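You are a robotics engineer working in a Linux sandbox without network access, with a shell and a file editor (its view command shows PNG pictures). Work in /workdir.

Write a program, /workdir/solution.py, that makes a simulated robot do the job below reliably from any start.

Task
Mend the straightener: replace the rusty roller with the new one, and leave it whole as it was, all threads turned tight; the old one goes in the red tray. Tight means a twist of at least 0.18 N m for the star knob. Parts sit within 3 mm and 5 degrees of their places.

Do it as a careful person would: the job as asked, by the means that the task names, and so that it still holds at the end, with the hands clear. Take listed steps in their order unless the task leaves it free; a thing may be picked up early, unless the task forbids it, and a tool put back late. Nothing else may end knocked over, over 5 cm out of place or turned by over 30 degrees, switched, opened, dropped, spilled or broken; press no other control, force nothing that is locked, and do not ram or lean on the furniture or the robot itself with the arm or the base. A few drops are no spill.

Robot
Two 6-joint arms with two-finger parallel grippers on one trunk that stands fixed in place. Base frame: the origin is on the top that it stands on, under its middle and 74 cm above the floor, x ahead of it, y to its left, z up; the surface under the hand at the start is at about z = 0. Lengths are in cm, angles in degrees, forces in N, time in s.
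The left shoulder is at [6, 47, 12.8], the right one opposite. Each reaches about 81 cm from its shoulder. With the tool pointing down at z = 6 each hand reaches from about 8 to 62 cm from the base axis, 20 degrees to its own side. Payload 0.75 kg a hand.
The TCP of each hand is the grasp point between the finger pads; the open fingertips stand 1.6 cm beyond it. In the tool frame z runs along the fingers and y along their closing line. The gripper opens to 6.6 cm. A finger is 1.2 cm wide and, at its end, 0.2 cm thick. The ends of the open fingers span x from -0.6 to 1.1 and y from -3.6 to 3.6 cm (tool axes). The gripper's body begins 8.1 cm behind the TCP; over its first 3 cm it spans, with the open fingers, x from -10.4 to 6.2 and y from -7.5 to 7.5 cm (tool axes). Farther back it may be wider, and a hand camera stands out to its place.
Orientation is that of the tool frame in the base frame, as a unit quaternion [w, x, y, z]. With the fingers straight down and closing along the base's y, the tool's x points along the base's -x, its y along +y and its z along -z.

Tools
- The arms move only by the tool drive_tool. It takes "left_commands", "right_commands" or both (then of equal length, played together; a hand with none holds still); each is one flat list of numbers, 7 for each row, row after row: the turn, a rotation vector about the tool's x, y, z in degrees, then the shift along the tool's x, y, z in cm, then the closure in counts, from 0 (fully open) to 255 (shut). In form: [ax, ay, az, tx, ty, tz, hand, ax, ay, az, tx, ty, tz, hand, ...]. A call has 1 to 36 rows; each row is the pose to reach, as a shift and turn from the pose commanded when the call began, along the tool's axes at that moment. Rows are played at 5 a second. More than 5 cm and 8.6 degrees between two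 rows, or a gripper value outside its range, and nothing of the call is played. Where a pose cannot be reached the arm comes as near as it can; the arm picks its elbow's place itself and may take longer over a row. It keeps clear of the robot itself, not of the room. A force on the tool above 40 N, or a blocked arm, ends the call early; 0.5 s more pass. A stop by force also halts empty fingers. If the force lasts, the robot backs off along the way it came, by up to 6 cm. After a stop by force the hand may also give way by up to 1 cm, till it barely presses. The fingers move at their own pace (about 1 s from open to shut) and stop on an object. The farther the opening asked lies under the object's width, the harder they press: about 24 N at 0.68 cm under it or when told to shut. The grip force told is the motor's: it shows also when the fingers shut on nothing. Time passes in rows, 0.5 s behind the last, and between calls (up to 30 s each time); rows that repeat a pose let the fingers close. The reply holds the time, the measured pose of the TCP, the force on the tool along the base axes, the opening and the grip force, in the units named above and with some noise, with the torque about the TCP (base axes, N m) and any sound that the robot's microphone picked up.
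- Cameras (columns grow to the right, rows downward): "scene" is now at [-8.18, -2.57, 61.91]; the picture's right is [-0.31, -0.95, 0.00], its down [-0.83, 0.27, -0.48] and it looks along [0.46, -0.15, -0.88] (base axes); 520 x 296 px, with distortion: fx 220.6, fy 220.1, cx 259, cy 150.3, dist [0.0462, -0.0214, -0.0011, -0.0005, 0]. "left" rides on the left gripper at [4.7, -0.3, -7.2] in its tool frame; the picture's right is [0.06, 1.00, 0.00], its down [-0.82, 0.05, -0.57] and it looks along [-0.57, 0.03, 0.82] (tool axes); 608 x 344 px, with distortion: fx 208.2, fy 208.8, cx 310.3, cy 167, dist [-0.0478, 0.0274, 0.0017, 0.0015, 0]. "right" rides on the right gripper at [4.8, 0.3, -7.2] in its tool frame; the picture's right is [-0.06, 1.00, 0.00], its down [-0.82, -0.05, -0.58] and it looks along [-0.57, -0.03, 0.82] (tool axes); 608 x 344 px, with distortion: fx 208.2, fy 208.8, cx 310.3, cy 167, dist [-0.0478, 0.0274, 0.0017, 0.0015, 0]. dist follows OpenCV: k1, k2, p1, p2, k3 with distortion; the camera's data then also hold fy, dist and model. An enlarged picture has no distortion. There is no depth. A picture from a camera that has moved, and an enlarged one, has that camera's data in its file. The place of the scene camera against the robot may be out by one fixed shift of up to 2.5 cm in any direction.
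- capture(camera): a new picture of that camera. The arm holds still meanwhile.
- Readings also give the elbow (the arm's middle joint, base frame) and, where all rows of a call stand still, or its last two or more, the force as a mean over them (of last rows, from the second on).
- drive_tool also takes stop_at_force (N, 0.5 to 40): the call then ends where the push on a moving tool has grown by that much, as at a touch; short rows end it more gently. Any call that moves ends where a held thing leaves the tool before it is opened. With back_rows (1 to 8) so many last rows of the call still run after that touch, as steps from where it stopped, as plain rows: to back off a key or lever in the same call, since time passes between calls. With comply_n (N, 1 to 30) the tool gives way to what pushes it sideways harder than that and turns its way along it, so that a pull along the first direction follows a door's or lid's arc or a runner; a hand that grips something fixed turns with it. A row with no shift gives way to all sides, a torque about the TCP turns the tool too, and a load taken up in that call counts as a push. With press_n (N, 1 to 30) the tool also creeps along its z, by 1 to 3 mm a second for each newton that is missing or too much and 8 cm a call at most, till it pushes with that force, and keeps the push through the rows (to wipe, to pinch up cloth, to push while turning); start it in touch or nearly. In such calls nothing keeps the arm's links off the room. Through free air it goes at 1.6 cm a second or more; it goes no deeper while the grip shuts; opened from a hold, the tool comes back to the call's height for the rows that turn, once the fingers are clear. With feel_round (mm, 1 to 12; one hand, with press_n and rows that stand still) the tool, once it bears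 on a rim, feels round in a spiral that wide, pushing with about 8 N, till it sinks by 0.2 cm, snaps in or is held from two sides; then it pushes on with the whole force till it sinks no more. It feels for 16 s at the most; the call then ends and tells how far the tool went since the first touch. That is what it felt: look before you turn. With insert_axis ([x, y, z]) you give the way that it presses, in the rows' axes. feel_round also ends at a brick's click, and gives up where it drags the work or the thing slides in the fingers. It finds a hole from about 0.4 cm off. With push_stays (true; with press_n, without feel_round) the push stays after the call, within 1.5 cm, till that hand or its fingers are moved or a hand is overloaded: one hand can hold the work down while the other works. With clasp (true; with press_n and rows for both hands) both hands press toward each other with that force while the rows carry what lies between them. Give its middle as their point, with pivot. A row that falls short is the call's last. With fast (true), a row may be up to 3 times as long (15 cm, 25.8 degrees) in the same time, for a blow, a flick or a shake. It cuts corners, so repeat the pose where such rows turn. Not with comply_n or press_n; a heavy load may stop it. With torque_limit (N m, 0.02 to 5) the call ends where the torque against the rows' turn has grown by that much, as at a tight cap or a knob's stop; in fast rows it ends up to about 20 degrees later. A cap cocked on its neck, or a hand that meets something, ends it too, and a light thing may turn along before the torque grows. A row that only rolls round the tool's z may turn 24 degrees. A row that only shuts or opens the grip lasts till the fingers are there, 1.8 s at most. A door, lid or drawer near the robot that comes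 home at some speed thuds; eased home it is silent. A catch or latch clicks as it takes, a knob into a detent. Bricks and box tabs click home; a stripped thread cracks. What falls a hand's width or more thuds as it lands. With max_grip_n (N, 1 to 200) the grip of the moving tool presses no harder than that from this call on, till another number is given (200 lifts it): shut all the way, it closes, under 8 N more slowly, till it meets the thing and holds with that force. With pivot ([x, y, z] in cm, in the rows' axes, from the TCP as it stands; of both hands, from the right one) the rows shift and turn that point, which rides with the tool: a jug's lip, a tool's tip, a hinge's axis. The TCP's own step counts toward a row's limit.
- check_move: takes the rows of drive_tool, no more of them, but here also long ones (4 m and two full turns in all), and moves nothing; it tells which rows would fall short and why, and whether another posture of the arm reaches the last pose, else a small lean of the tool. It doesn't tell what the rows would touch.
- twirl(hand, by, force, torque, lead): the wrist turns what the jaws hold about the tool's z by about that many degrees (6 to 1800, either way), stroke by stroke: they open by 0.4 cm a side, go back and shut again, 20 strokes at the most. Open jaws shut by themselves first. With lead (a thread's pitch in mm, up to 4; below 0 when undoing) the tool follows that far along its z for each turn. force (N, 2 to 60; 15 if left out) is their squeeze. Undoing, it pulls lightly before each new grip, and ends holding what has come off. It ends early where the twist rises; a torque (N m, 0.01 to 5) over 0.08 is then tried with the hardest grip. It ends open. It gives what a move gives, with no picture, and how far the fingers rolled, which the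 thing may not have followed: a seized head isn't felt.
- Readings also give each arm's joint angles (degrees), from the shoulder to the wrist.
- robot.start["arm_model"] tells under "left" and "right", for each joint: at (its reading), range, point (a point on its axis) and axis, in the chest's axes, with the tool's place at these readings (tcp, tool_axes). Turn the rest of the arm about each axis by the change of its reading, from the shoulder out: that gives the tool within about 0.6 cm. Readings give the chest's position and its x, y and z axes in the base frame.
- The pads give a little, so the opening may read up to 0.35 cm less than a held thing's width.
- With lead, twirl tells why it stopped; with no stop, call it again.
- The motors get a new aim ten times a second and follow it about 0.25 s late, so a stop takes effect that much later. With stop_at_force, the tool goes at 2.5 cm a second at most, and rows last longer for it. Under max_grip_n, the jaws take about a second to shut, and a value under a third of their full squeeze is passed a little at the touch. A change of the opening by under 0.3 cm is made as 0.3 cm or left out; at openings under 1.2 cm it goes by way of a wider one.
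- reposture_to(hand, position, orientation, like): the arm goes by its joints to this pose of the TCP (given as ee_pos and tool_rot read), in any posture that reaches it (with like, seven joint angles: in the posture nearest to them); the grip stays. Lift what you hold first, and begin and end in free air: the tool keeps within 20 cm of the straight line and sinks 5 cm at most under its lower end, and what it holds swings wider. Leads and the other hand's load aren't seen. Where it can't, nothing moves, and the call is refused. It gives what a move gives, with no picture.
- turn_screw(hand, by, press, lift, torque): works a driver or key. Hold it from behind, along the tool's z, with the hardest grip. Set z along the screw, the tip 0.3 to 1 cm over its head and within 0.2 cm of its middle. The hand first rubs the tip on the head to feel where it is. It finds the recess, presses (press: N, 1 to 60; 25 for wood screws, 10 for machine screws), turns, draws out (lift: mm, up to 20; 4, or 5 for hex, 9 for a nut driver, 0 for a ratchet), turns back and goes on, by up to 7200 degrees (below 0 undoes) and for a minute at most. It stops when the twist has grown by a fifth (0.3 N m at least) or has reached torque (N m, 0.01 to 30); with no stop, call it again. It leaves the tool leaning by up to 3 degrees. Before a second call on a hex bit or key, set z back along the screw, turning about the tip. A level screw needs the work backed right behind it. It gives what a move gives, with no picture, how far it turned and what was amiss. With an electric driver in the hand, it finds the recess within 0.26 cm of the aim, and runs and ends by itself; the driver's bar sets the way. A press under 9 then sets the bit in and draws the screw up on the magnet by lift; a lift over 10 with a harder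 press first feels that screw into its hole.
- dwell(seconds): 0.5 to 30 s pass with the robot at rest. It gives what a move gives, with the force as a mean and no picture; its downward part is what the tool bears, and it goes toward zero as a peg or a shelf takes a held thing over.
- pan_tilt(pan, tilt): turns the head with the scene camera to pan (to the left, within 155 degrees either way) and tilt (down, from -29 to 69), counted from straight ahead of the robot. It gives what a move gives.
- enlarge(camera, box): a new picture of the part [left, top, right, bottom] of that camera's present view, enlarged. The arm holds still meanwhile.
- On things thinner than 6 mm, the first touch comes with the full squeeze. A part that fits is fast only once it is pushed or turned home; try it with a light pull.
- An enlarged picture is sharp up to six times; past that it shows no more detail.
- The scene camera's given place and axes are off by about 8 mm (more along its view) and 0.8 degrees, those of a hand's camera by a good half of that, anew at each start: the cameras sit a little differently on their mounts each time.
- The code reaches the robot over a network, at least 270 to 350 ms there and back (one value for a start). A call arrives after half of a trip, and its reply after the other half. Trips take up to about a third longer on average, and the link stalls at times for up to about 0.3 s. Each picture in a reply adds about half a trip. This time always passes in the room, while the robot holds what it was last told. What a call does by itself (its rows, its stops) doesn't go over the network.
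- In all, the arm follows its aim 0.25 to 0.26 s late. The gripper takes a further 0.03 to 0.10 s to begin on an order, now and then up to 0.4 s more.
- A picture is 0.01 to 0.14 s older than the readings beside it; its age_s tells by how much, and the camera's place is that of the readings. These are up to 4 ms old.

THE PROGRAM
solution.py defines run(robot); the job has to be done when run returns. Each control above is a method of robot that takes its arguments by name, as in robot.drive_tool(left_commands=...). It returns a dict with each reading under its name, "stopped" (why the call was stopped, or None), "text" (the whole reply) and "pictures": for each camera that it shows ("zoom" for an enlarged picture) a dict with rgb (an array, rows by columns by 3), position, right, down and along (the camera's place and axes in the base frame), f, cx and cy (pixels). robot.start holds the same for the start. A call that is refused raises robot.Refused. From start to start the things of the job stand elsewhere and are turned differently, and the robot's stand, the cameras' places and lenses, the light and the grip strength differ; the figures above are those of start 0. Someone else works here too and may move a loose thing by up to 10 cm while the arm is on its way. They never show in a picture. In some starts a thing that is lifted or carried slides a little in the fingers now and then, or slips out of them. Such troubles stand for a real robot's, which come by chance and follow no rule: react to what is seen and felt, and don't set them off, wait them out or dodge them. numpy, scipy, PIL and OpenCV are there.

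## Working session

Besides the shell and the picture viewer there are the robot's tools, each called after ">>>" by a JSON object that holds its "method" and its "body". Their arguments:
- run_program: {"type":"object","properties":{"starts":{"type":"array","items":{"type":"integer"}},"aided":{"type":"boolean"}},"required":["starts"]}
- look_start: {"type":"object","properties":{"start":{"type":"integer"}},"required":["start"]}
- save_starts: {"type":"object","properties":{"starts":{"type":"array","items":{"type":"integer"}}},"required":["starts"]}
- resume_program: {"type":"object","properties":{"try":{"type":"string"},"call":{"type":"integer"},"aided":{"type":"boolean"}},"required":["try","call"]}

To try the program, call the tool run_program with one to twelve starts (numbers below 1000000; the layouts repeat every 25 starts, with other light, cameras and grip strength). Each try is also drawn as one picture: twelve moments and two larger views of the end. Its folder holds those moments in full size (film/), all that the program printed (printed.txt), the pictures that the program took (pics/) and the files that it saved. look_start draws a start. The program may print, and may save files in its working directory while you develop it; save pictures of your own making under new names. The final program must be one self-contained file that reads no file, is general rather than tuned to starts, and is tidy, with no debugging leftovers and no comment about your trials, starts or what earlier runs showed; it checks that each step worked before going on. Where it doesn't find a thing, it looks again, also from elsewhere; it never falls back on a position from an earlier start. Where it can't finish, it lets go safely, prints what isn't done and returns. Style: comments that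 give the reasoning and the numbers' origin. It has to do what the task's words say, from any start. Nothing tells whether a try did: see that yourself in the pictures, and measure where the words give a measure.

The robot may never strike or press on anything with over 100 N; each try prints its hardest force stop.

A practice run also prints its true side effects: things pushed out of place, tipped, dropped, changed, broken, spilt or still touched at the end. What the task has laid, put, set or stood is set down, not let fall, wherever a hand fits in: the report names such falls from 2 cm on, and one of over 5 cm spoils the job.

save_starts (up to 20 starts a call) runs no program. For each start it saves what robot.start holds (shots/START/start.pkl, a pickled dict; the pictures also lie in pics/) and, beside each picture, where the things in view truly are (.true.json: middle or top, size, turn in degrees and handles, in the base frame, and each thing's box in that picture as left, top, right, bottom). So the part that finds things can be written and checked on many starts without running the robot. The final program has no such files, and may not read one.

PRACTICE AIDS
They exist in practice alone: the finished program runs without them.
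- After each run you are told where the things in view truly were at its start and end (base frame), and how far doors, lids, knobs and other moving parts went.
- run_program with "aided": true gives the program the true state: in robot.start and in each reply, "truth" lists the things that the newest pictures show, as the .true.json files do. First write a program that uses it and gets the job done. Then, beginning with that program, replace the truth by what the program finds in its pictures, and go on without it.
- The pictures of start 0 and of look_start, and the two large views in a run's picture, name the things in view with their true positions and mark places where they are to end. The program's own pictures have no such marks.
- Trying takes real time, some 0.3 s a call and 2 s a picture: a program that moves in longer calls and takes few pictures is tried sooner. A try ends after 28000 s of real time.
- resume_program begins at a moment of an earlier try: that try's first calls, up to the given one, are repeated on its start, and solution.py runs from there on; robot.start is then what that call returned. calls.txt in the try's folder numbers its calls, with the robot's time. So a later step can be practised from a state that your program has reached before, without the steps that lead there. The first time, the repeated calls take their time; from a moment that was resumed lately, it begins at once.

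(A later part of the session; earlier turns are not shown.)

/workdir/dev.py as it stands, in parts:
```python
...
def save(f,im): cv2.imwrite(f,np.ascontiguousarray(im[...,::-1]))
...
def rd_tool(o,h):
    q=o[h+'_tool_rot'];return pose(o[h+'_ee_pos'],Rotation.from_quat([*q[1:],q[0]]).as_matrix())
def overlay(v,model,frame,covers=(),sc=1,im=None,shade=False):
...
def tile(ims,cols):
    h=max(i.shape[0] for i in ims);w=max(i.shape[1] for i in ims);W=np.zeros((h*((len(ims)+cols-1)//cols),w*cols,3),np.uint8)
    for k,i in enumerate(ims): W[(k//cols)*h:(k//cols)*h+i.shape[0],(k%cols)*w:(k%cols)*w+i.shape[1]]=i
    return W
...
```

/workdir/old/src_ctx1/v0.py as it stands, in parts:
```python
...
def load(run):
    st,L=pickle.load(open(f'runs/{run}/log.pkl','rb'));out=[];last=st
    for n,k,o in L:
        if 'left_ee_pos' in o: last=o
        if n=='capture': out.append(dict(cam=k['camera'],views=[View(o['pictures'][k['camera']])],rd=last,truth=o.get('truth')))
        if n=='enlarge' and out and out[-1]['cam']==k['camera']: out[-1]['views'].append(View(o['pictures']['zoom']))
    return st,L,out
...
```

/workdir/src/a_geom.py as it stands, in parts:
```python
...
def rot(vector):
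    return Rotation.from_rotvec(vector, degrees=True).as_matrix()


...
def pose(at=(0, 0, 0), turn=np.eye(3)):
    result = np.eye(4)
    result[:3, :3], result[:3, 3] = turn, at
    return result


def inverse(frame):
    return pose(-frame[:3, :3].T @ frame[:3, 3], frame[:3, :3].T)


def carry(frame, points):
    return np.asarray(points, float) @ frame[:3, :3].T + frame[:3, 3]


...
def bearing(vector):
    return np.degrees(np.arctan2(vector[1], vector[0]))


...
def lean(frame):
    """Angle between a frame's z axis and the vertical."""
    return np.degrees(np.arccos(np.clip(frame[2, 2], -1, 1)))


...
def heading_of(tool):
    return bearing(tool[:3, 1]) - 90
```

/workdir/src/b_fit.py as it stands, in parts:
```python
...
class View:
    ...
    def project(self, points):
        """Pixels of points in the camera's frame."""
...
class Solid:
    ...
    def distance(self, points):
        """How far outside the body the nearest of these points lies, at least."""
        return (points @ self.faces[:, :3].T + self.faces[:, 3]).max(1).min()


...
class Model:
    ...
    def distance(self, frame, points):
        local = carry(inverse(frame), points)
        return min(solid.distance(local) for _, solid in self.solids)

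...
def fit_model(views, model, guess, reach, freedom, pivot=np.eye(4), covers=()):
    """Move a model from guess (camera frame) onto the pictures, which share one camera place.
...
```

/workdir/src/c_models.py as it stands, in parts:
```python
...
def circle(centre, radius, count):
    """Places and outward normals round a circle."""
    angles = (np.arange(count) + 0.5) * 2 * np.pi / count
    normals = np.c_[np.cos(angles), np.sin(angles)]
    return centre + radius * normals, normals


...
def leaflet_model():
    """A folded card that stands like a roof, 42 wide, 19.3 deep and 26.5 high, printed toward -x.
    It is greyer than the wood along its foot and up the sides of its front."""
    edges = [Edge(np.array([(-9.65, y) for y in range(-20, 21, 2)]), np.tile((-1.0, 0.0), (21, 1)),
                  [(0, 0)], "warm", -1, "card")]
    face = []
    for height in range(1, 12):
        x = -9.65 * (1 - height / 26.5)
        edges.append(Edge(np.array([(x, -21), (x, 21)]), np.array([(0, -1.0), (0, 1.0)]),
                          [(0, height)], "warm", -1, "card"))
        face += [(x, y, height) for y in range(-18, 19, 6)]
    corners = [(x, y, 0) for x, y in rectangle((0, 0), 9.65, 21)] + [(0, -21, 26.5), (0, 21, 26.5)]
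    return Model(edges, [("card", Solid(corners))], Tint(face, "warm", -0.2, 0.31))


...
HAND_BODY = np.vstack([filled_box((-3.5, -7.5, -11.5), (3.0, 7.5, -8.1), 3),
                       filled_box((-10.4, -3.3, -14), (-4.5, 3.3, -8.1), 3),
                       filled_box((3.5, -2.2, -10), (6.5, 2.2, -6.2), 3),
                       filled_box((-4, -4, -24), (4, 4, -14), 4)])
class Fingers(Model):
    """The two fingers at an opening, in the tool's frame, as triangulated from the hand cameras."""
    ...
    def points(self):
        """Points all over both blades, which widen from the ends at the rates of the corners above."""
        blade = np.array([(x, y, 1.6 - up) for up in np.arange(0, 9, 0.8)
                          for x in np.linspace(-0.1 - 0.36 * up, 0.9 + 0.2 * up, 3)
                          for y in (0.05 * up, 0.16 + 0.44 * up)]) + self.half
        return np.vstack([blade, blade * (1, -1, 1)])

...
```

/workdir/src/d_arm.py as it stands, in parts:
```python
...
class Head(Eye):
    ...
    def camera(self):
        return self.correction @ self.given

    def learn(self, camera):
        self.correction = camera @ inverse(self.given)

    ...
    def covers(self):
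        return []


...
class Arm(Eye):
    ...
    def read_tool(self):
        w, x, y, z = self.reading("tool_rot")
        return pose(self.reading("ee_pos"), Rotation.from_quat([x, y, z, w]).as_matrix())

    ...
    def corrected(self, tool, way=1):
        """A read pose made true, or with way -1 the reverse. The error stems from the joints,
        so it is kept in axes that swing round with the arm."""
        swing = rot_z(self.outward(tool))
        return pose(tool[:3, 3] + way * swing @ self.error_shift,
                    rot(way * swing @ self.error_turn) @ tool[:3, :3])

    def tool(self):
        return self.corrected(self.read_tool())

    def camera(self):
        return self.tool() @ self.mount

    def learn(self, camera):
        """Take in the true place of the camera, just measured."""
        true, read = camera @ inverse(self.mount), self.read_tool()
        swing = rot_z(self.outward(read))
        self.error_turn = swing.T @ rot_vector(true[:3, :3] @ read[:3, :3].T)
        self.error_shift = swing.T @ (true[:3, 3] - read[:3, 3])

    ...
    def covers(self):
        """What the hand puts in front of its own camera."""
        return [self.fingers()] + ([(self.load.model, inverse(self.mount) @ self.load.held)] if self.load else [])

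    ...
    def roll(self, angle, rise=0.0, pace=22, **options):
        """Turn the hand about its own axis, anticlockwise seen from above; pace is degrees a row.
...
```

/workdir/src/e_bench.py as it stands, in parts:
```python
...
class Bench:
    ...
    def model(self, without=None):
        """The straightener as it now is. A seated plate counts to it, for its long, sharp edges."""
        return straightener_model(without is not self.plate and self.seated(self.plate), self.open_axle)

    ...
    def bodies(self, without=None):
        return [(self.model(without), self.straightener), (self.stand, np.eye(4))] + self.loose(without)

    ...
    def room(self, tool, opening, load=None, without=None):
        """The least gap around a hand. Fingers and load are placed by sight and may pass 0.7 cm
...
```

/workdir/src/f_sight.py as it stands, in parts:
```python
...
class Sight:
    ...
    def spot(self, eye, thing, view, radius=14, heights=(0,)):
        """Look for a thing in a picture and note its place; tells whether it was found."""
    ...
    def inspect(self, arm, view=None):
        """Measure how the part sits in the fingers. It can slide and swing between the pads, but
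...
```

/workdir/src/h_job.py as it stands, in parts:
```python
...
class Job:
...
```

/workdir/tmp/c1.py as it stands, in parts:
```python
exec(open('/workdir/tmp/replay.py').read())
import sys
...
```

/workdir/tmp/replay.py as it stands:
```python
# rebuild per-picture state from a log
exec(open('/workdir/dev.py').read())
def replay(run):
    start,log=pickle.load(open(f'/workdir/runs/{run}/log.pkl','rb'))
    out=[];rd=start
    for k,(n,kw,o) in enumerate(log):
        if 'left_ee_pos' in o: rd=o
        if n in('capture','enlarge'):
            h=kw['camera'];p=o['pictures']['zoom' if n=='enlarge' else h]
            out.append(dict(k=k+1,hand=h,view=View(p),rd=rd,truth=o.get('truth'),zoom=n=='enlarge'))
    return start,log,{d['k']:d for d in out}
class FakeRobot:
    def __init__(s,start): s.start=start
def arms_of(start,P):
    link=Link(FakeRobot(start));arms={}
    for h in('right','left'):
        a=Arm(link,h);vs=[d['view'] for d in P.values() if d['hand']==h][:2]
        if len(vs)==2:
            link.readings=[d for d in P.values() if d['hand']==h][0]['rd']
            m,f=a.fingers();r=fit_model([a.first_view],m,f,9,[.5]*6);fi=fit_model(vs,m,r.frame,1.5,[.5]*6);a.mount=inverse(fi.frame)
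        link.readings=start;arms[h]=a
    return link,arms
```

```bash
cd /workdir && grep -n -B5 -A7 '!!' runs/013_start45/printed.txt | grep -v "turn_\|torque against" | cut -c1-230 | head -24; echo; for s in 39 47; do grep -n -B2 -A3 '!!.*\(force\|push\)' runs/013_start$s/printed.txt | cut -c1-230 | head -12; echo; done
```

```text
111-[155 305s] inspect bridge plate True held [ 0.66 -0.01  2.44] axis[-1.44  0.27] yaw-89.9 rel [-0.08 -0.37  7.96] r[-2.09 -0.3   0.06] true [([14.0, -5.2, 9.1], -90.0, 2)]
112-[156 337s] follow right miss[-1.67 -0.88  0.36  0.67 -0.5   0.22] [ 25.33 -42.9    3.74] h89.4 lean[-1.13  3.11] F[ 0.7 -0.9  0.8] M[0.04 0.06 0.04] w1.36
113-[157 338s]    touch True miss[-0.39 -1.08  0.02  0.74 -0.18  0.18] [ 25.26 -43.22   2.48] h89.7 lean[-1.34  1.83] F[-8.   0.3 17.9] M[-0.01  0.09 -0.04] w1.36
114-[158 340s]    touch True miss[-0.39 -0.44  0.02  0.36 -0.17 -0.01] [ 25.64 -43.23   2.37] h89.7 lean[-0.7   1.84] F[-10.1   0.7  13.2] M[ 0.04 -0.04  0.07] w1.39
115-[159 341s]    touch True miss[-0.39 -0.12  0.18  0.16 -0.16 -0.18] [ 25.84 -43.24   2.24] h89.6 lean[-0.38  1.84] F[-11.6   0.7  21.2] M[-0.11  0.18  0.02] w1.39
116:[160 343s]  !! stopped in row 2 (right hand): the force on the tool passed its limit at 43 N (the readings are from after the stop); the commanded pose is now the measured one ['stops so far: 1, the hardest at 43 N', 'stopped 
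117-[160 343s]    touch False miss[-0.47  0.12  0.18  0.16 -0.16 -0.5 ] [ 25.84 -43.24   2.26] h89.6 lean[-0.14  1.92] F[-2.9 -0.8  6.5] M[-0.04 -0.38  0.  ] w1.36
118-[160 343s] lower miss[-0.47  0.12  0.18  0.16 -0.16  0.4 ] [ 25.84 -43.24   2.26] h89.6 lean[-0.14  1.92] F[-2.9 -0.8  6.5] M[-0.04 -0.38  0.  ] w1.36
119-[163 347s] release bridge plate at [ 25.85 -43.82  -0.21] r[ 0.47 -0.12 -0.59]
120-[164 347s] orient right False turn[-1.73  1.35 -0.18] shift[ 0.54 -0.35 -0.04]
121-[164 347s] spot right bridge plate True [ 26.48 -43.78   0.1 ] r[ 0.17 -0.6   1.92] rel [ 12.87 -39.57   0.1 ] r[ 0.17 -0.6   2.4 ] true [([25.9, -43.7, 1.3], -87.0, 0)]
122-[164 347s] ===== find the rusty roller
123-[165 356s] follow right miss[ 1.48  0.49  0.03 -0.11  0.47  0.87] [14.05 -4.58 14.13] h90.0 lean[ 0.49 -1.47] F[-1.3 -7.6 -3.5] M[ 0.08 -0.08  0.1 ] w6.56
--
259-[374 756s] clasp first star knob [ 15.57 -16.6    8.48] h-137.5 lean[-0.01 -0.17] F[-0.1  4.4 -0.5] M[0.06 0.18 0.01] w3.33
260-[375 765s] roll -300 False [ 15.74 -16.62   8.4 ] h-76.9 lean[ 0.09 -0.23] F[ 0.4  2.7 -0.1] M[ 0.24 -0.26  0.11] w3.33
261-[377 770s] roll 299 False [ 15.67 -16.79   8.39] h-138.8 lean[-0.09 -0.56] F[0.6 3.6 0.2] M[-0.09 -0.02 -0.05] w4.52
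262-[378 770s] settle miss[-0.12  0.12  0.23 -0.03 -0.09 -0.  ] [ 15.76 -16.54   8.38] h-138.0 lean[0.12 0.12] F[1.3 3.1 1.8] M[-0.09  0.02 -0.02] w4.52
263-[379 772s] clasp first star knob [ 15.7  -16.49   8.38] h-138.0 lean[-0.11  0.41] F[-0.3  1.3  0.3] M[ 0.07 -0.09 -0.05] w3.33
264:[380 778s]  !! stopped in row 17 (right hand): the torque grew by the amount asked; the commanded pose is now the measured one ['stops so far: 1, the hardest at 43 N', 'stopped in row 17 (right hand): the torque grew by the am
265-[380 778s] roll -300 True [ 15.74 -16.48   8.31] h-6.9 lean[0.02 0.37] F[-0.1  1.8 -1. ] M[-0.35  0.05 -0.25] w3.33
266-[382 783s]  roll 228 False [ 15.73 -16.5    8.31] h-137.8 lean[-0.11  0.4 ] F[-0.1 -0.3  0.9] M[-0.02  0.08 -0.07] w4.52
267-[383 784s]  settle miss[ 0.1   0.19 -0.28 -0.03  0.07 -0.  ] [ 15.76 -16.69   8.38] h-137.5 lean[ 0.19 -0.1 ] F[ 1.3  0.  -3.1] M[-0.08  0.07  0.  ] w4.52
268-[384 786s]  clasp first star knob [ 15.62 -16.59   8.42] h-137.3 lean[0.15 0.02] F[-1.4 -2.3 -0.4] M[0.22 0.01 0.  ] w3.4

110-[142 297s] inspect bridge plate True held [ 0.42 -0.01  2.22] axis[0.02 0.55] yaw-90.4 rel [-0.1  -0.37  7.93] r[-1.31 -0.52  0.23] true [([14.0, -10.2, 9.1], -90.0, 2)]
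111-[143 305s] follow right miss[-1.31 -0.56  0.12  0.3  -0.46  0.13] [ 25.7  -39.12   3.59] h89.8 lean[-1.11  1.29] F[-0.1  0.1  0.6] M[0.03 0.1  0.05] w1.36
112:[144 307s]  !! stopped in row 4 (right hand): the force on the tool changed by as much as was asked; the commanded pose now lies on the row's line, as far along as the tool got ["stopped in row 4 (right hand): the force on the
113-[144 307s]    touch False miss[-0.92 -0.13  0.2   0.2  -0.2  -0.28] [ 25.81 -39.38   2.7 ] h89.7 lean[-0.68  0.9 ] F[0.3 0.4 0.6] M[-0.25 -0.26 -0.1 ] w1.36
114-[144 307s] lower miss[-0.92 -0.13  0.2   0.2  -0.2  -0.28] [ 25.81 -39.38   2.7 ] h89.7 lean[-0.68  0.9 ] F[0.3 0.4 0.6] M[-0.25 -0.26 -0.1 ] w1.36
115-[147 311s] release bridge plate at [ 25.79 -39.77   0.47] r[0.84 0.21 0.17]

109-[149 302s] inspect bridge plate True held [ 0.51 -0.01  2.31] axis[-0.14  0.35] yaw-89.4 rel [-0.06 -0.18  7.95] r[-0.96 -0.44 -0.28] true [([14.0, -5.1, 9.1], -90.0, 1)]
110-[150 310s] follow right miss[-0.57  0.6   0.03 -0.11  0.11 -0.21] [  1.9  -21.65   4.03] h-245.0 lean[0.22 0.55] F[0.2 1.1 1.5] M[-0.08 -0.04 -0.04] w1.35
111:[151 312s]  !! stopped in row 4 (right hand): the force on the tool changed by as much as was asked; the commanded pose now lies on the row's line, as far along as the tool got ["stopped in row 4 (right hand): the force on the
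112-[151 312s]    touch False miss[-0.03 -0.04 -0.48  0.06  0.31 -0.39] [  1.73 -21.85   2.91] h-244.5 lean[-0.41  0.01] F[ 0.6 -1.4 -0.3] M[0.24 0.05 0.08] w1.35
113-[151 312s] lower miss[-0.03 -0.04 -0.48  0.06  0.31 -0.39] [  1.73 -21.85   2.91] h-244.5 lean[-0.41  0.01] F[ 0.6 -1.4 -0.3] M[0.24 0.05 0.08] w1.35
114-[154 316s] release bridge plate at [  2.   -22.47   0.61] r[-0.45  0.03 24.85]
```

```bash
cd /workdir && awk '/put the rusty roller/,/put on the new/' runs/013_start46/printed.txt | cut -c1-220; grep -h "tighten" runs/013_start*/printed.txt | cut -c1-100
```

```text
[172 364s] ===== put the rusty roller in the red tray
[173 372s] follow right miss[-1.42 -1.38 -0.24  0.27 -0.12  0.75] [ 33.73 -46.88  21.25] h0.2 lean[-1.38  1.42] F[-5.1  1.1 -3.3] M[ 0.06 -0.11 -0.09] w3.37
[174 383s] follow left miss[-2.11  0.12  0.04  0.23 -0.7   1.44] [ 11.68 -10.01   7.96] h-90.0 lean[ 0.11 -7.87] F[-1.3 12.6 -2. ] M[0.05 0.   0.05] w5.4
[175 383s] orient left True turn[-2.54  0.91  0.48] shift[0.05 0.16 0.45]
[176 383s] spot left rusty roller True [ 11.93 -10.53   2.47] r[ 0.08 -0.13  0.01] rel [-1.87  0.    2.47] r[ 0.08 -0.13 -0.11] true [([12.1, -10.0, 3.4], -90.0, 0)]
[182 392s] settle miss[-0.19 -0.07 -0.21  0.03  0.    0.05] [ 11.88 -10.71   4.34] h-89.8 lean[-0.03 -9.77] F[  1.7 -13.9  -0.1] M[-0.04 -0.03  0.  ] w5.4
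[183 394s] clasp rusty roller [ 11.87 -10.59   4.36] h-89.8 lean[-0.04 -9.45] F[ 1.2 -9.7 -0.4] M[ 0.    0.04 -0.05] w3.96
[185 396s] inspect rusty roller True held [0.26 0.01 1.86] axis[-8.88 -0.25] yaw90.3 rel [-1.96 -0.05  7.25] r[-0.24 -0.03 -0.25] true [([12.1, -9.9, 8.2], -90.0, 0)]
[186 404s] follow left miss[ 1.57 -0.02  0.14  0.16 -0.02 -0.22] [14.82 20.73  9.5 ] h-0.3 lean[ 8.86 -1.86] F[ 0.8 -5.6 -1.4] M[-0.03  0.03 -0.05] w3.96
[187 404s] orient left False turn[-2.54  0.91  0.48] shift[0.05 0.16 0.45]
[187 404s] spot left red tray True [16.43 20.18 -0.43] r[ 0.38  1.11 -0.05] rel [ 2.69 30.71 -0.43] r[ 0.38  1.11 -0.18] true [([15.0, 21.0, 0.4], -90.0, None)]
[188 406s] follow left miss[ 0.22  0.09  0.07  0.2  -0.35 -0.04] [16.2  20.53  8.89] h0.1 lean[ 8.98 -0.46] F[-1.3  5.4 -2.7] M[-0.11  0.05  0.11] w3.96
[189 406s] orient left False turn[-2.54  0.91  0.48] shift[0.05 0.16 0.45]
[189 406s] spot left red tray True [17.68 20.29 -0.41] r[-0.01  1.69 -0.27] rel [ 3.94 30.81 -0.41] r[-0.01  1.69 -0.39] true [([15.0, 21.0, 0.4], -90.0, None)]
[190 408s] follow left miss[ 0.22 -0.36  0.07 -0.07  0.12  0.02] [17.72 20.17  8.85] h-0.1 lean[ 8.53 -0.48] F[-1.6  6.  -2.8] M[0.09 0.01 0.1 ] w3.96
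[191 408s] orient left False turn[-2.54  0.91  0.48] shift[0.05 0.16 0.45]
[191 408s] spot left red tray True [20.13 21.15 -0.05] r[ -0.02   0.17 -90.4 ] rel [ 6.39 31.66 -0.05] r[ -0.02   0.17 -90.53] true [([15.0, 21.0, 0.4], -90.0, None)]
[192 414s] follow left miss[-0.06 -0.24 -0.01 -0.17  0.09 -0.01] [20.3  21.08  9.24] h-90.2 lean[-0.52 -8.83] F[-4.3  5.  -3.6] M[-0.02 -0.08  0.05] w3.96
[193 414s] orient left True turn[-2.25  1.4   1.26] shift[-0.02 -0.2   0.29]
[193 414s] spot left red tray True [14.88 19.65 -0.33] r[ 0.2  -0.58 -0.04] rel [ 1.14 30.18 -0.33] r[ 0.2  -0.58 -0.16] true [([15.0, 21.0, 0.4], -90.0, None)]
Trying again: the tray does not stay where it was seen.
[195 421s] follow left miss[-0.01  0.21 -0.21 -0.37 -0.03 -0.1 ] [15.22 19.68  9.04] h0.4 lean[ 9.09 -0.18] F[-0.2  5.6 -3.2] M[-0.09  0.05 -0.07] w3.96
[196 421s] orient left False turn[-2.25  1.4   1.26] shift[-0.02 -0.2   0.29]
[196 421s] spot left red tray True [13.88 20.36 -0.6 ] r[-0.16 -0.22 -0.03] rel [ 0.14 30.89 -0.6 ] r[-0.16 -0.22 -0.15] true [([15.0, 21.0, 0.4], -90.0, None)]
[197 424s] follow left miss[ 0.1   0.46  0.05 -0.07  0.17 -0.09] [13.92 20.19  8.77] h0.1 lean[ 9.34 -0.33] F[ 1.2 -7.2 -2.5] M[ 0.08  0.07 -0.03] w3.96
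[198 424s] orient left False turn[-2.25  1.4   1.26] shift[-0.02 -0.2   0.29]
[198 424s] spot left red tray True [14.89 20.32 -0.56] r[ 0.12 -0.5  -0.07] rel [ 1.15 30.84 -0.56] r[ 0.12 -0.5  -0.19] true [([15.0, 21.0, 0.4], -90.0, None)]
[199 427s] follow left miss[ 0.25 -0.1  -0.52  0.11  0.04 -0.06] [13.74 20.32  3.24] h0.7 lean[ 8.79 -0.38] F[ 1.2 -0.6  1.9] M[ 0.11  0.   -0.04] w3.96
[200 428s]    touch True miss[ 0.56  0.13 -0.04  0.04  0.14 -0.49] [13.81 20.22  2.37] h0.2 lean[ 9.01 -0.77] F[-3.8  1.7 21.3] M[0.48 0.1  0.02] w3.96
[200 428s] lower miss[ 0.56  0.13 -0.04  0.04  0.14 -0.49] [13.81 20.22  2.37] h0.2 lean[ 9.01 -0.77] F[-3.8  1.7 21.3] M[0.48 0.1  0.02] w3.96
[203 432s] release rusty roller at [13.89 20.19  0.5 ] r[-0.73  0.17 90.13]
[204 432s] orient left False turn[-2.25  1.4   1.26] shift[-0.02 -0.2   0.29]
[205 432s] spot left rusty roller True [13.92 20.46  0.57] r[0.08 0.45 0.  ] rel [ 0.18 30.99  0.57] r[ 0.08  0.45 -0.12] true [([14.4, 21.1, 1.4], 1.0, 0)]
[205 432s] ===== put on the new roller
[384 729s] tighten True undone 216.0 friction 0.09
[461 906s] tighten True undone 216.0 friction 0.09
[374 756s] tighten True undone 216.0 friction 0.15
[453 931s] tighten True undone 216.0 friction 0.10
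[357 696s] tighten True undone 216.0 friction 0.13
[433 874s] tighten True undone 216.0 friction 0.11
[333 696s] tighten True undone 216.0 friction 0.15
[413 866s] tighten True undone 216.0 friction 0.12
[372 736s] tighten True undone 216.0 friction 0.14
[445 904s] tighten True undone 216.0 friction 0.11
[388 791s] tighten True undone 216.0 friction 0.12
[465 963s] tighten True undone 216.0 friction 0.12
[369 725s] tighten True undone 216.0 friction 0.10
[449 896s] tighten True undone 216.0 friction 0.11
[366 711s] tighten True undone 216.0 friction 0.13
[447 875s] tighten True undone 216.0 friction 0.12
[395 755s] tighten True undone 216.0 friction 0.09
[467 926s] tighten True undone 216.0 friction 0.12
```

```bash
cd /workdir && cat > tmp/st.py <<'E'
exec(open('/workdir/tmp/replay.py').read())
class ReplayRobot:
    def __init__(s,start,log): s.start,s.log,s.k=start,log,0
    def enlarge(s,camera,box):
        n,kw,o=s.log[s.k]
        if n!='enlarge': raise KeyError('no zoom')
        s.k+=1;return o
def restore(run):
    start,log,P=replay(run);S=pickle.load(open(f'/workdir/runs/{run}/states.pkl','rb'))
    rb=ReplayRobot(start,log);job=Job(rb);b=job.bench;T={t.name:t for t in b.things};eyes={e.name:e for e in job.arms+[job.sight.head]}
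    def at(st):
        rb.k=st['k'];link=job.arms[0].link
        link.readings=[o for n,kw,o in [(0,0,start)]+log[:st['k']] if 'left_ee_pos' in o][-1]
        b.straightener,b.open_axle=st['M'],st['open']
        for n,d in st['things'].items(): T[n].__dict__.update(d)
        e=eyes[st['eye']];e.__dict__.update(st['e'])
        if st['eye']!='scene': e.load=T[st['load']] if st['load'] else None
        a=[T[x[1]] if isinstance(x,tuple) and x[0]=='thing' else P[x[1]+1]['view'] if isinstance(x,tuple) and x[0]=='view' else x for x in st['a']]
        return e,a,st['kw']
    return job,S,at,P
E
cat > tmp/c2.py <<'E'
exec(open('/workdir/tmp/st.py').read())
job,S,at,P=restore('013_start46');ims=[]
for st in S:
    if st['f']=='spot' and st['k'] in(187,189,191,193):
        e,a,kw=at(st);r=job.sight.spot(e,*a,**kw);t=a[0]
        ims.append(overlay(a[1],t.model,inverse(e.camera())@t.place,job.sight.covers(e,job.bench.bodies(t)),sc=1))
save('tmp/o.png',tile(ims,2))
E
python3 tmp/c2.py
```

```text
(no output)
```

View /workdir/tmp/o.png

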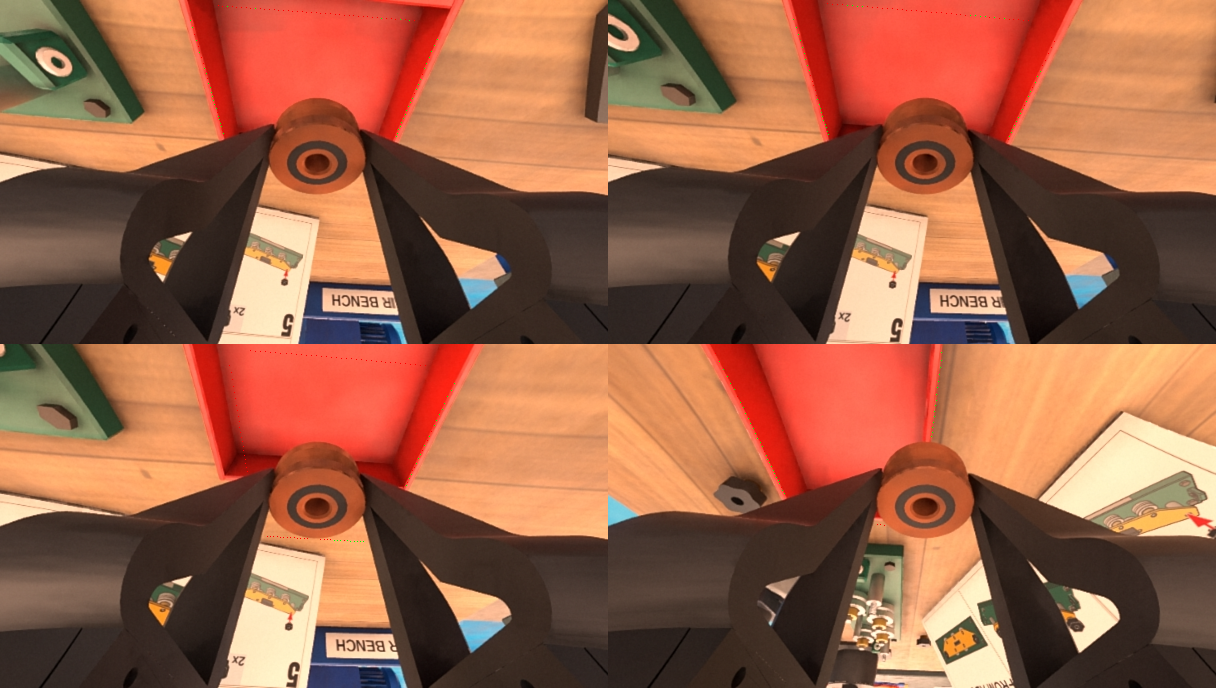

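View /workdir/runs/013_start45/film.png

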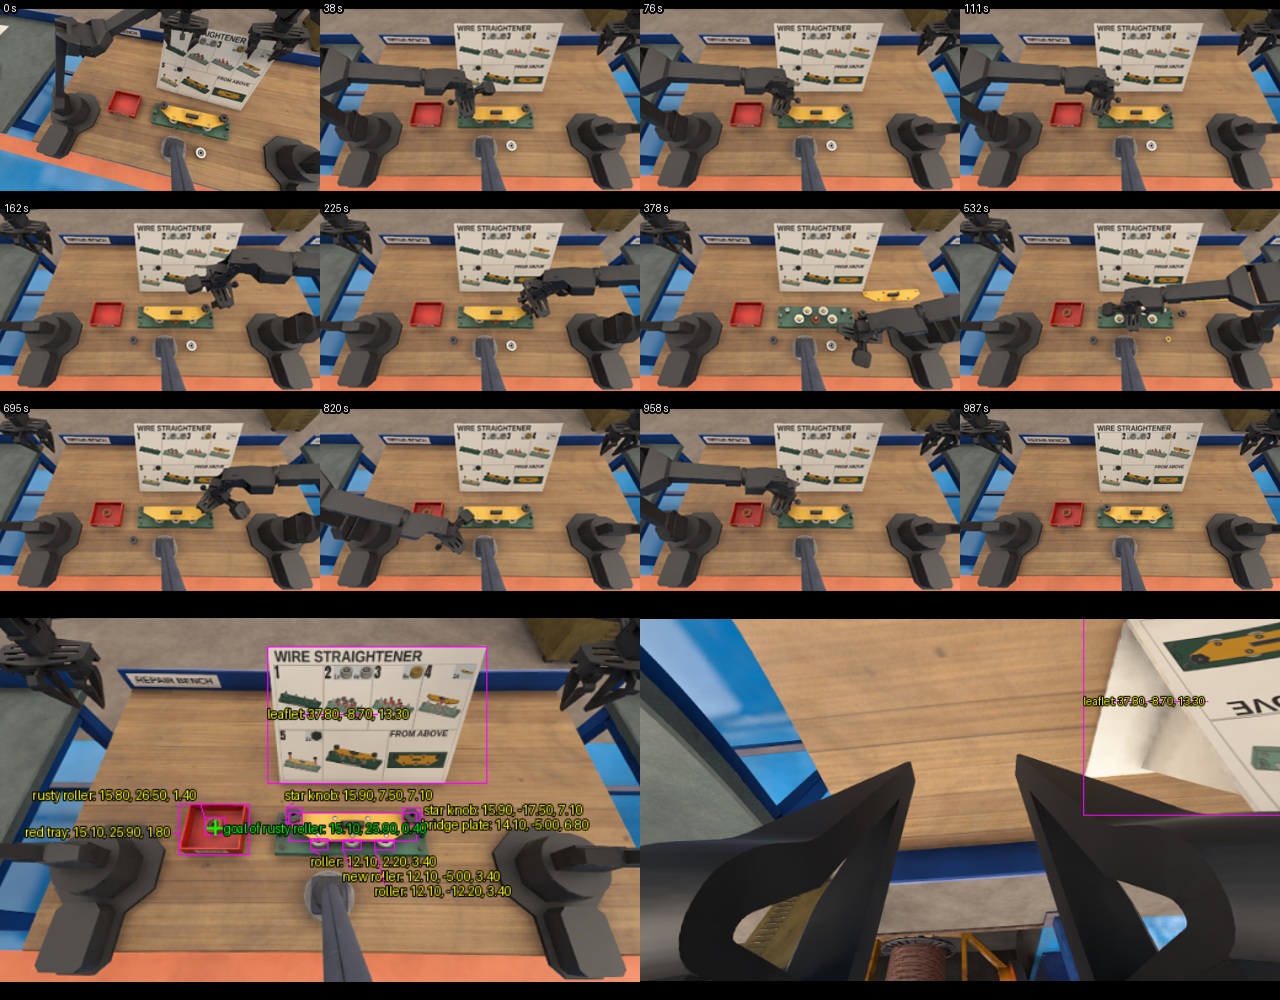

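```bash
cd /workdir && cat > tmp/c3.py <<'E'
exec(open('/workdir/tmp/st.py').read())
job,S,at,P=restore('013_start45')
last=None
for k,d in P.items():
    for t in d['truth'] or []:
        if t['name']=='leaflet':
            c=(t['centre'],t['yaw'])
            if c!=last: print(k,c,t.get('size'));last=c
st=[s for s in S if s['k']==155][0];e,a,kw=at(st);b=job.bench
print('est',b.leaflet.place[:3,3],bearing(b.leaflet.place[:3,0]),'M',b.straightener[:3,3])
start,log=pickle.load(open('runs/013_start45/log.pkl','rb'))
T0=e.read_tool();rows=np.array(log[155][1]['right_commands']).reshape(-1,7)
part=b.plate;out=np.c_[part.model.edges[0].places,np.zeros(len(part.model.edges[0].places))]
for r in rows:
    T=e.corrected(T0@pose(r[3:6],rot(r[:3])))
    print(T[:3,3],round(heading_of(T)),'body',round(b.leaflet.model.distance(b.leaflet.place,carry(T,HAND_BODY)),1),'plate',round(b.leaflet.model.distance(b.leaflet.place,carry(T@part.held,out)),1),'room',round(b.room(T,1.4,part),1))
E
python3 tmp/c3.py
```

```text
2 ([36.0, -7.7, 13.3], -95.0) [42.0, 19.3, 26.5]
9 ([37.8, -8.8, 13.3], -90.0) [42.0, 19.3, 26.5]
164 ([37.8, -8.7, 13.3], -90.0) [42.0, 19.3, 26.5]Traceback (most recent call last):
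  File "/workdir/tmp/c3.py", line 9, in <module>
    st=[s for s in S if s['k']==155][0];e,a,kw=at(st);b=job.bench
       ~~~~~~~~~~~~~~~~~~~~~~~~~~~~~^^^
IndexError: list index out of range
```

```bash
cd /workdir && head -16 runs/013_start45/printed.txt | cut -c1-220; cat > tmp/c3.py <<'E'
exec(open('/workdir/tmp/st.py').read())
job,S,at,P=restore('013_start45')
start,log=pickle.load(open('runs/013_start45/log.pkl','rb'))
print([(k+1,n) for k,(n,kw,o) in enumerate(log[:10])])
print(start['right_ee_pos'],start['left_ee_pos'],start['right_elbow'])
st=S[3];e,a,kw=at(st);b=job.bench
print(st['k'],'est',b.leaflet.place[:3,3],bearing(b.leaflet.place[:3,0]),'M',b.straightener[:3,3])
rd=start
for k,(n,kw,o) in enumerate(log[:9]):
    if n=='drive_tool':
        h='left' if 'left_commands' in kw else 'right'
        T0=rd_tool(rd,h);rows=np.array(kw[h+'_commands']).reshape(-1,7);print(k+1,h)
        for r in rows:
            T=T0@pose(r[3:6],rot(r[:3]))
            print(T[:3,3],round(heading_of(T)),round(180-lean(T)),'body',round(b.leaflet.model.distance(b.leaflet.place,carry(T,HAND_BODY)),1),'fing',round(b.leaflet.model.distance(b.leaflet.place,carry(T,Fingers(6.6).points())),1))
    if 'left_ee_pos' in o: rd=o
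E
python3 tmp/c3.py
```

```text
[0 0s] ===== find the things
[3 1s] spot scene leaflet True [ 34.91 -10.05   0.  ] r[ 0.01  0.   -5.08] rel [21.83 -2.72  0.  ] r[ 0.01  0.   -4.61] true [([36.0, -7.7, 13.3], -95.0, 0)]
[3 1s] spot scene red tray True [14.55 24.05 -0.  ] r[ 0.   -0.   -0.62] rel [ 1.18 31.22 -0.  ] r[ 0.   -0.   -0.14] true [([15.0, 26.0, 0.4], -90.0, None)]
[4 1s] spot scene new roller True [  0.24 -13.36  -0.04] r[ 0.01  0.01 -0.  ] rel [-12.81  -6.31  -0.04] r[0.01 0.01 0.47] true [([1.3, -11.2, 1.0], -4.0, 0)]
[4 1s] ===== take off the second knob
[6 1s] calibrate left True
[7 22s] follow right miss[-0.57  0.    0.23  0.09 -0.12  0.13] [ 33.9  -46.91  21.87] h-0.2 lean[0.   0.57] F[5.6 0.8 3.1] M[ 0.    0.15 -0.09] w6.6
[8 27s] follow left miss[-0.43  0.68 -0.2  -0.11 -0.11  0.16] [15.22  5.44 15.84] h-98.9 lean[0.68 0.43] F[ 2.3 -8.2  1.2] M[0.   0.02 0.11] w6.6
[9 27s] orient left True turn[ 1.92 -1.03  1.12] shift[ 2.79 -1.47  0.  ]
[10 32s] follow left miss[-0.19  0.06  0.55  0.18  0.02  0.18] [15.76  8.36 13.12] h-75.5 lean[0.06 0.19] F[ 2.7 -8.4  0.6] M[ 0.05  0.01 -0.1 ] w4.79
[11 32s] orient left True turn[ 2.14 -0.91  1.02] shift[-0.06  0.08 -0.01]
[12 32s] spot left second star knob True [15.96  8.34  6.15] r[ 0.16 -0.21 29.59] rel [ 1.93 12.46  6.15] r[ 0.16 -0.21 30.07] true [([15.9, 7.5, 7.1], -90.0, 0)]
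[21 45s] settle miss[-0.01  0.13  0.17  0.04  0.03  0.04] [15.9   8.35  8.26] h-75.2 lean[0.13 0.01] F[ 2.2 -0.1 -2.2] M[-0.11  0.03 -0.11] w4.79
[23 49s] roll -150 False [15.8   8.33  8.35] h-224.7 lean[-0.04 -0.02] F[ 0.  -0.3 -2.4] M[ 0.07 -0.01  0.02] w4.49
[24 50s] settle miss[ 0.15  0.03 -0.18 -0.01  0.08 -0.06] [15.95  8.3   8.36] h-225.4 lean[ 0.03 -0.15] F[ 0.9 -3.5  0.9] M[0.02 0.03 0.08] w4.49
[25 52s] clasp second star knob [16.06  8.27  8.34] h-225.4 lean[ 0.14 -0.19] F[ 0.8 -4.   1. ] M[ 0.15 -0.02  0.09] w3.3
[(1, 'pan_tilt'), (2, 'capture'), (3, 'enlarge'), (4, 'enlarge'), (5, 'capture'), (6, 'enlarge'), (7, 'drive_tool'), (8, 'drive_tool'), (9, 'capture'), (10, 'drive_tool')]
[35.25, -22.4, 23.68] [34.59, 6.58, 23.49] [12.58, -41.4, 42.12]
9 est [ 34.91 -10.05   0.  ] -5.0830205182689925 M [13.1  -7.15  0.  ]
7 right
[ 36.87 -24.66  24.74] -1 0 body 1.6 fing 0.8
[ 38.22 -26.9   25.18] -2 0 body 2.8 fing 2.5
[ 39.41 -29.2   25.62] -4 0 body 2.1 fing 4.0
[ 40.43 -31.58  26.07] -5 0 body 2.8 fing 5.4
[ 41.05 -33.27  26.37] -6 0 body 3.6 fing 6.2
[ 41.29 -34.    26.51] -6 0 body 3.9 fing 6.5
[ 40.31 -36.65  25.27] -5 0 body 2.9 fing 5.5
[ 39.3  -39.09  24.61] -4 0 body 5.4 fing 4.4
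[ 38.12 -41.37  23.94] -3 0 body 4.4 fing 4.0
[ 36.8  -43.47  23.28] -2 0 body 4.8 fing 4.9
[ 35.35 -45.39  22.62] -1 0 body 6.6 fing 6.8
[ 34.26 -46.62  22.15] 0 0 body 7.7 fing 7.9
[ 33.78 -47.12  21.96] 0 0 body 8.2 fing 8.4
8 left
[33.52  6.63 23.6 ] -7 1 body 2.2 fing 0.9
[32.67  6.71 23.65] -12 1 body 1.8 fing 1.2
[31.84  6.81 23.7 ] -18 1 body 1.9 fing 1.4
[31.01  6.92 23.75] -23 1 body 1.9 fing 1.6
[30.18  7.04 23.81] -29 1 body 1.9 fing 1.8
[29.37  7.18 23.86] -35 1 body 1.8 fing 2.1
[28.56  7.33 23.91] -40 1 body 1.9 fing 2.5
[27.76  7.5  23.96] -46 1 body 2.0 fing 3.0
[26.98  7.68 24.01] -51 1 body 2.0 fing 3.5
[26.2   7.88 24.07] -57 1 body 3.1 fing 4.0
[25.66  8.02 24.1 ] -61 1 body 4.1 fing 4.5
[25.43  8.08 24.12] -62 1 body 4.5 fing 4.6
[23.93  7.54 22.97] -68 1 body 5.6 fing 5.5
[22.42  7.04 21.82] -73 0 body 6.6 fing 6.5
[20.93  6.62 20.67] -78 0 body 7.6 fing 7.5
[19.43  6.25 19.53] -84 0 body 8.7 fing 8.6
[17.92  5.94 18.38] -89 0 body 9.9 fing 9.8
[16.4   5.68 17.23] -94 0 body 11.2 fing 11.0
[15.34  5.53 16.43] -98 0 body 11.8 fing 11.6
[14.88  5.47 16.07] -100 0 body 12.0 fing 11.9
```

```bash
cd /workdir && cat > tmp/c4.py <<'E'
exec(open('/workdir/tmp/st.py').read())
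ims=[]
for run,ks in (('013_start45',(2,)),('013_start43',(2,))):
    job,S,at,P=restore(run)
    st=S[0];e,a,kw=at(st);b=job.bench;job.sight.spot(e,*a,**kw)
    v=a[1];F=inverse(e.camera())@b.leaflet.place
    im=cv2.resize(v.rgb,None,fx=2.4,fy=2.4,interpolation=cv2.INTER_CUBIC)
    for x,c in ((0,(255,0,0)),(3.75,(0,255,0))):
        pts=np.array([(-9.65,-21,0),(x,-21,26.5),(x,21,26.5),(-9.65,21,0)])
        for p,q in zip(pts,np.roll(pts,-1,0)):
            for u in v.project(carry(F,np.linspace(p,q,25))): cv2.circle(im,tuple(int(z) for z in (u+.5)*2.4),1,c,-1)
    ims.append(im[:420,400:1100])
im=pic(sorted(glob.glob('runs/013_start45/pics/*right.png'))[0]).rgb
ims.append(im);ims.append(pic(sorted(glob.glob('runs/013_start45/pics/*left.png'))[0]).rgb)
save('tmp/o.png',tile(ims,2))
E
python3 tmp/c4.py
```

```text
(no output)
```

View /workdir/tmp/o.png

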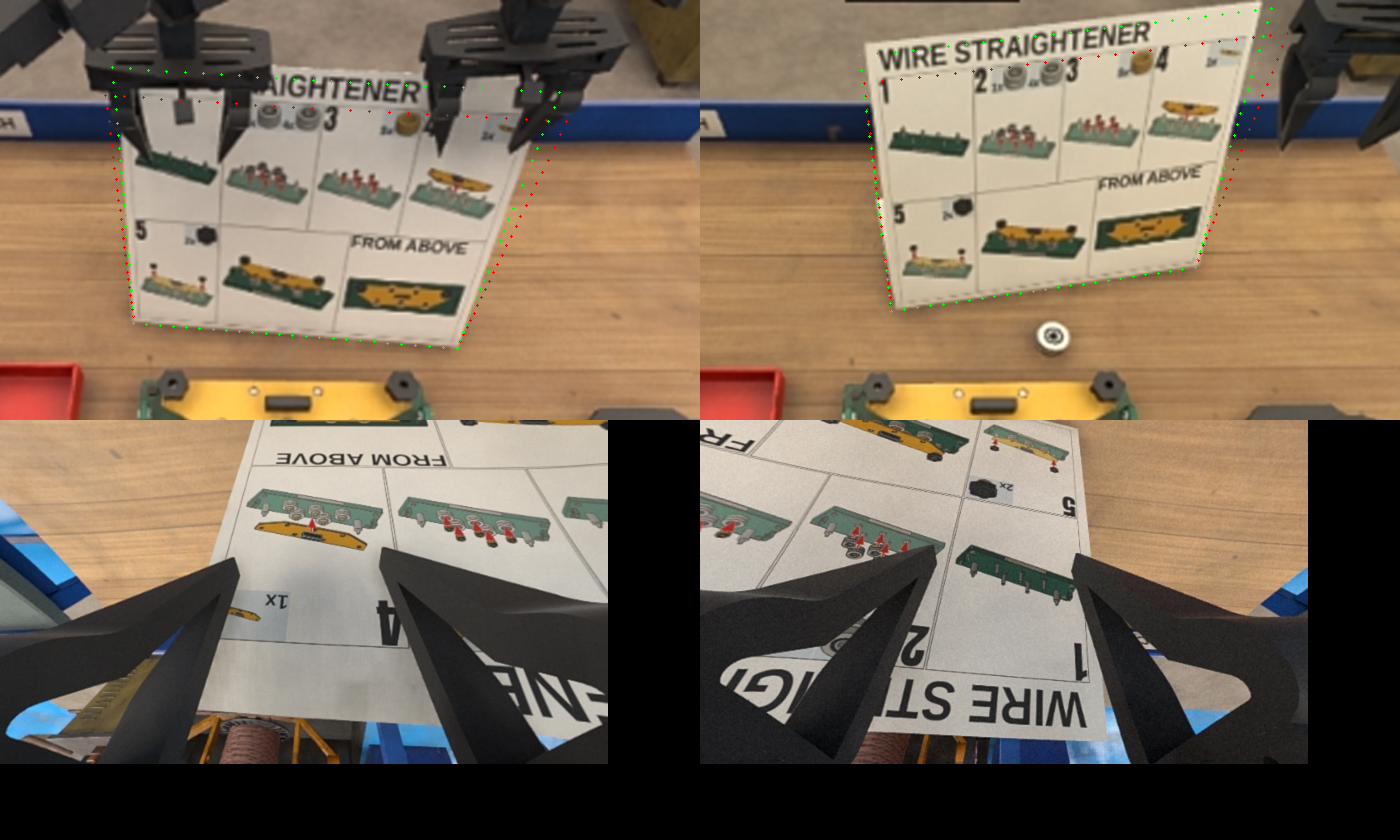

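```bash
cd /workdir && python3 - <<'E'
s=open('src/c_models.py').read()
s=s.replace('''    """A folded card that stands like a roof, 42 wide, 19.3 deep and 26.5 high, printed toward -x.
    It is greyer than the wood along its foot and up the sides of its front."""''','''    """A folded card, 42 wide, 19.3 deep and 26.5 high, printed toward -x; its ridge lies 4 behind
    the middle. It is greyer than the wood along its foot and up the sides of its front."""''')
s=s.replace("x = -9.65 * (1 - height / 26.5)","x = np.interp(height, (0, 26.5), (-9.65, 4))")
s=s.replace("[(0, -21, 26.5), (0, 21, 26.5)]","[(4, -21, 26.5), (4, 21, 26.5)]")
open('src/c_models.py','w').write(s)
E
cat > tmp/c5.py <<'E'
exec(open('/workdir/tmp/st.py').read())
ims=[]
for run in sorted(glob.glob('runs/013_start*')):
    job,S,at,P=restore(run[5:]);b=job.bench
    teach=None
    for st in S:
        if st['f']=='spot' and st['a'][0]==('thing','bridge plate') and teach is None: teach=st['e']
        if st['f']=='inspect' and st['load']=='bridge plate' and st['a']:
            e,a,kw=at(st);job.sight.inspect(e,*a)
            tr=P[st['k']]['truth'];t=[x for x in tr if x['name']=='bridge plate'][0]
            my=-10 if abs(t['centre'][1]+10)<2.5 else -5
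            def rel(): 
                R=inverse(b.straightener)@e.tool()@b.plate.held;return carry(R,(0.1,0,1.3))-(t['centre'][0]-14,t['centre'][1]-my,t['centre'][2]),round(bearing(R[:3,0]),2)
            r0=rel();e.error_turn,e.error_shift=teach['error_turn'],teach['error_shift'];r1=rel()
            covers=job.sight.covers(e,b.bodies()[1:]);pl=b.straightener
            fit=fit_model([a[0]],b.model(),inverse(e.camera())@pl,2.5,[1,1,1,.4,.4,.4],pose(carry(inverse(pl),e.tool()[:3,3])),covers)
            e.learn(pl@inverse(fit.frame));r2=rel()
            print(run[-2:],st['k'],'was',*r0,'taught',*r1,'orient',*r2,fit.count,round(fit.share,2),fit.doubt)
            if len(ims)<2 and run[-2:] in('37','40'): ims.append(overlay(a[0],b.model(),fit.frame,covers,sc=1.5 if 0 else 1))
            if run[-2:]!='37':break
save('tmp/o.png',tile(ims,2))
E
python3 tmp/c5.py
```

```text
37 293 was [-0.39  0.03  0.23] 0.02 taught [-0.   -0.06  0.1 ] 0.51 orient [ 0.01 -0.06  0.09] 0.49 34 0.92 [0.96 0.92 0.39 0.19 0.4  0.39]
37 304 was [-0.35 -0.02  0.16] -0.36 taught [ 0.03 -0.1   0.03] 0.13 orient [ 0.01 -0.1   0.04] 0.06 32 0.86 [0.96 0.92 0.38 0.19 0.4  0.39]
37 319 was [-0.43  0.02  0.2 ] 0.01 taught [-0.04 -0.07  0.07] 0.51 orient [-0.04 -0.07  0.07] 0.47 33 0.87 [0.96 0.91 0.38 0.2  0.4  0.39]
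37 327 was [-0.44  0.05  0.26] -0.02 taught [-0.06 -0.03  0.13] 0.48 orient [-0.06 -0.03  0.13] 0.49 34 0.89 [0.96 0.91 0.39 0.19 0.4  0.39]
37 334 was [-0.35  0.07  0.22] -0.12 taught [ 0.04 -0.02  0.1 ] 0.37 orient [ 0.02 -0.02  0.1 ] 0.32 34 0.92 [0.96 0.92 0.39 0.19 0.4  0.39]
37 346 was [-0.41  0.11  0.2 ] 0.59 taught [-0.02  0.03  0.07] 1.08 orient [-0.02  0.03  0.07] 0.99 36 0.97 [0.96 0.92 0.39 0.19 0.4  0.39]
39 284 was [-0.   -0.08  0.18] 0.1 taught [-0.01 -0.15  0.2 ] 0.17 orient [ 0.   -0.15  0.19] 0.07 32 0.91 [0.96 0.92 0.39 0.19 0.4  0.39]
40 289 was [ 0.06 -0.05  0.06] 0.16 taught [0.03 0.11 0.08] 0.03 orient [0.03 0.11 0.08] 0.03 0 0.0 [1.  1.  1.  0.4 0.4 0.4]
41 281 was [-0.02 -0.12  0.05] 0.18 taught [ 0.05 -0.05  0.06] 0.12 orient [ 0.01 -0.04  0.07] 0.34 28 0.97 [0.97 0.92 0.41 0.18 0.4  0.39]
42 249 was [-0.06 -0.06  0.12] -0.16 taught [-0.   -0.05  0.14] -0.11 orient [-0.02 -0.05  0.15] -0.15 29 0.83 [0.96 0.92 0.4  0.19 0.4  0.39]
44 295 was [ 0.03 -0.    0.11] -0.37 taught [0.01 0.06 0.08] -0.44 orient [0.03 0.06 0.07] -0.44 24 0.89 [0.95 0.92 0.5  0.2  0.4  0.38]
45 307 was [ 0.02 -0.08  0.14] -0.17 taught [ 0.01 -0.17  0.16] -0.24 orient [-0.02 -0.17  0.17] -0.18 30 0.91 [0.95 0.93 0.41 0.19 0.4  0.38]
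46 274 was [-0.01 -0.03  0.11] -0.28 taught [ 0.07 -0.03  0.13] -0.01 orient [ 0.05 -0.04  0.14] -0.16 31 0.97 [0.96 0.92 0.41 0.19 0.4  0.38]
47 276 was [-0.02 -0.02  0.11] 0.16 taught [-0.07 -0.    0.11] -0.02 orient [-0.07 -0.    0.11] -0.02 0 0.0 [1.  1.  1.  0.4 0.4 0.4]
49 315 was [ 0.02 -0.1   0.08] 0.48 taught [ 0.02 -0.12  0.06] 0.47 orient [ 0.02 -0.12  0.06] 0.47 0 0.0 [1.  1.  1.  0.4 0.4 0.4]
```

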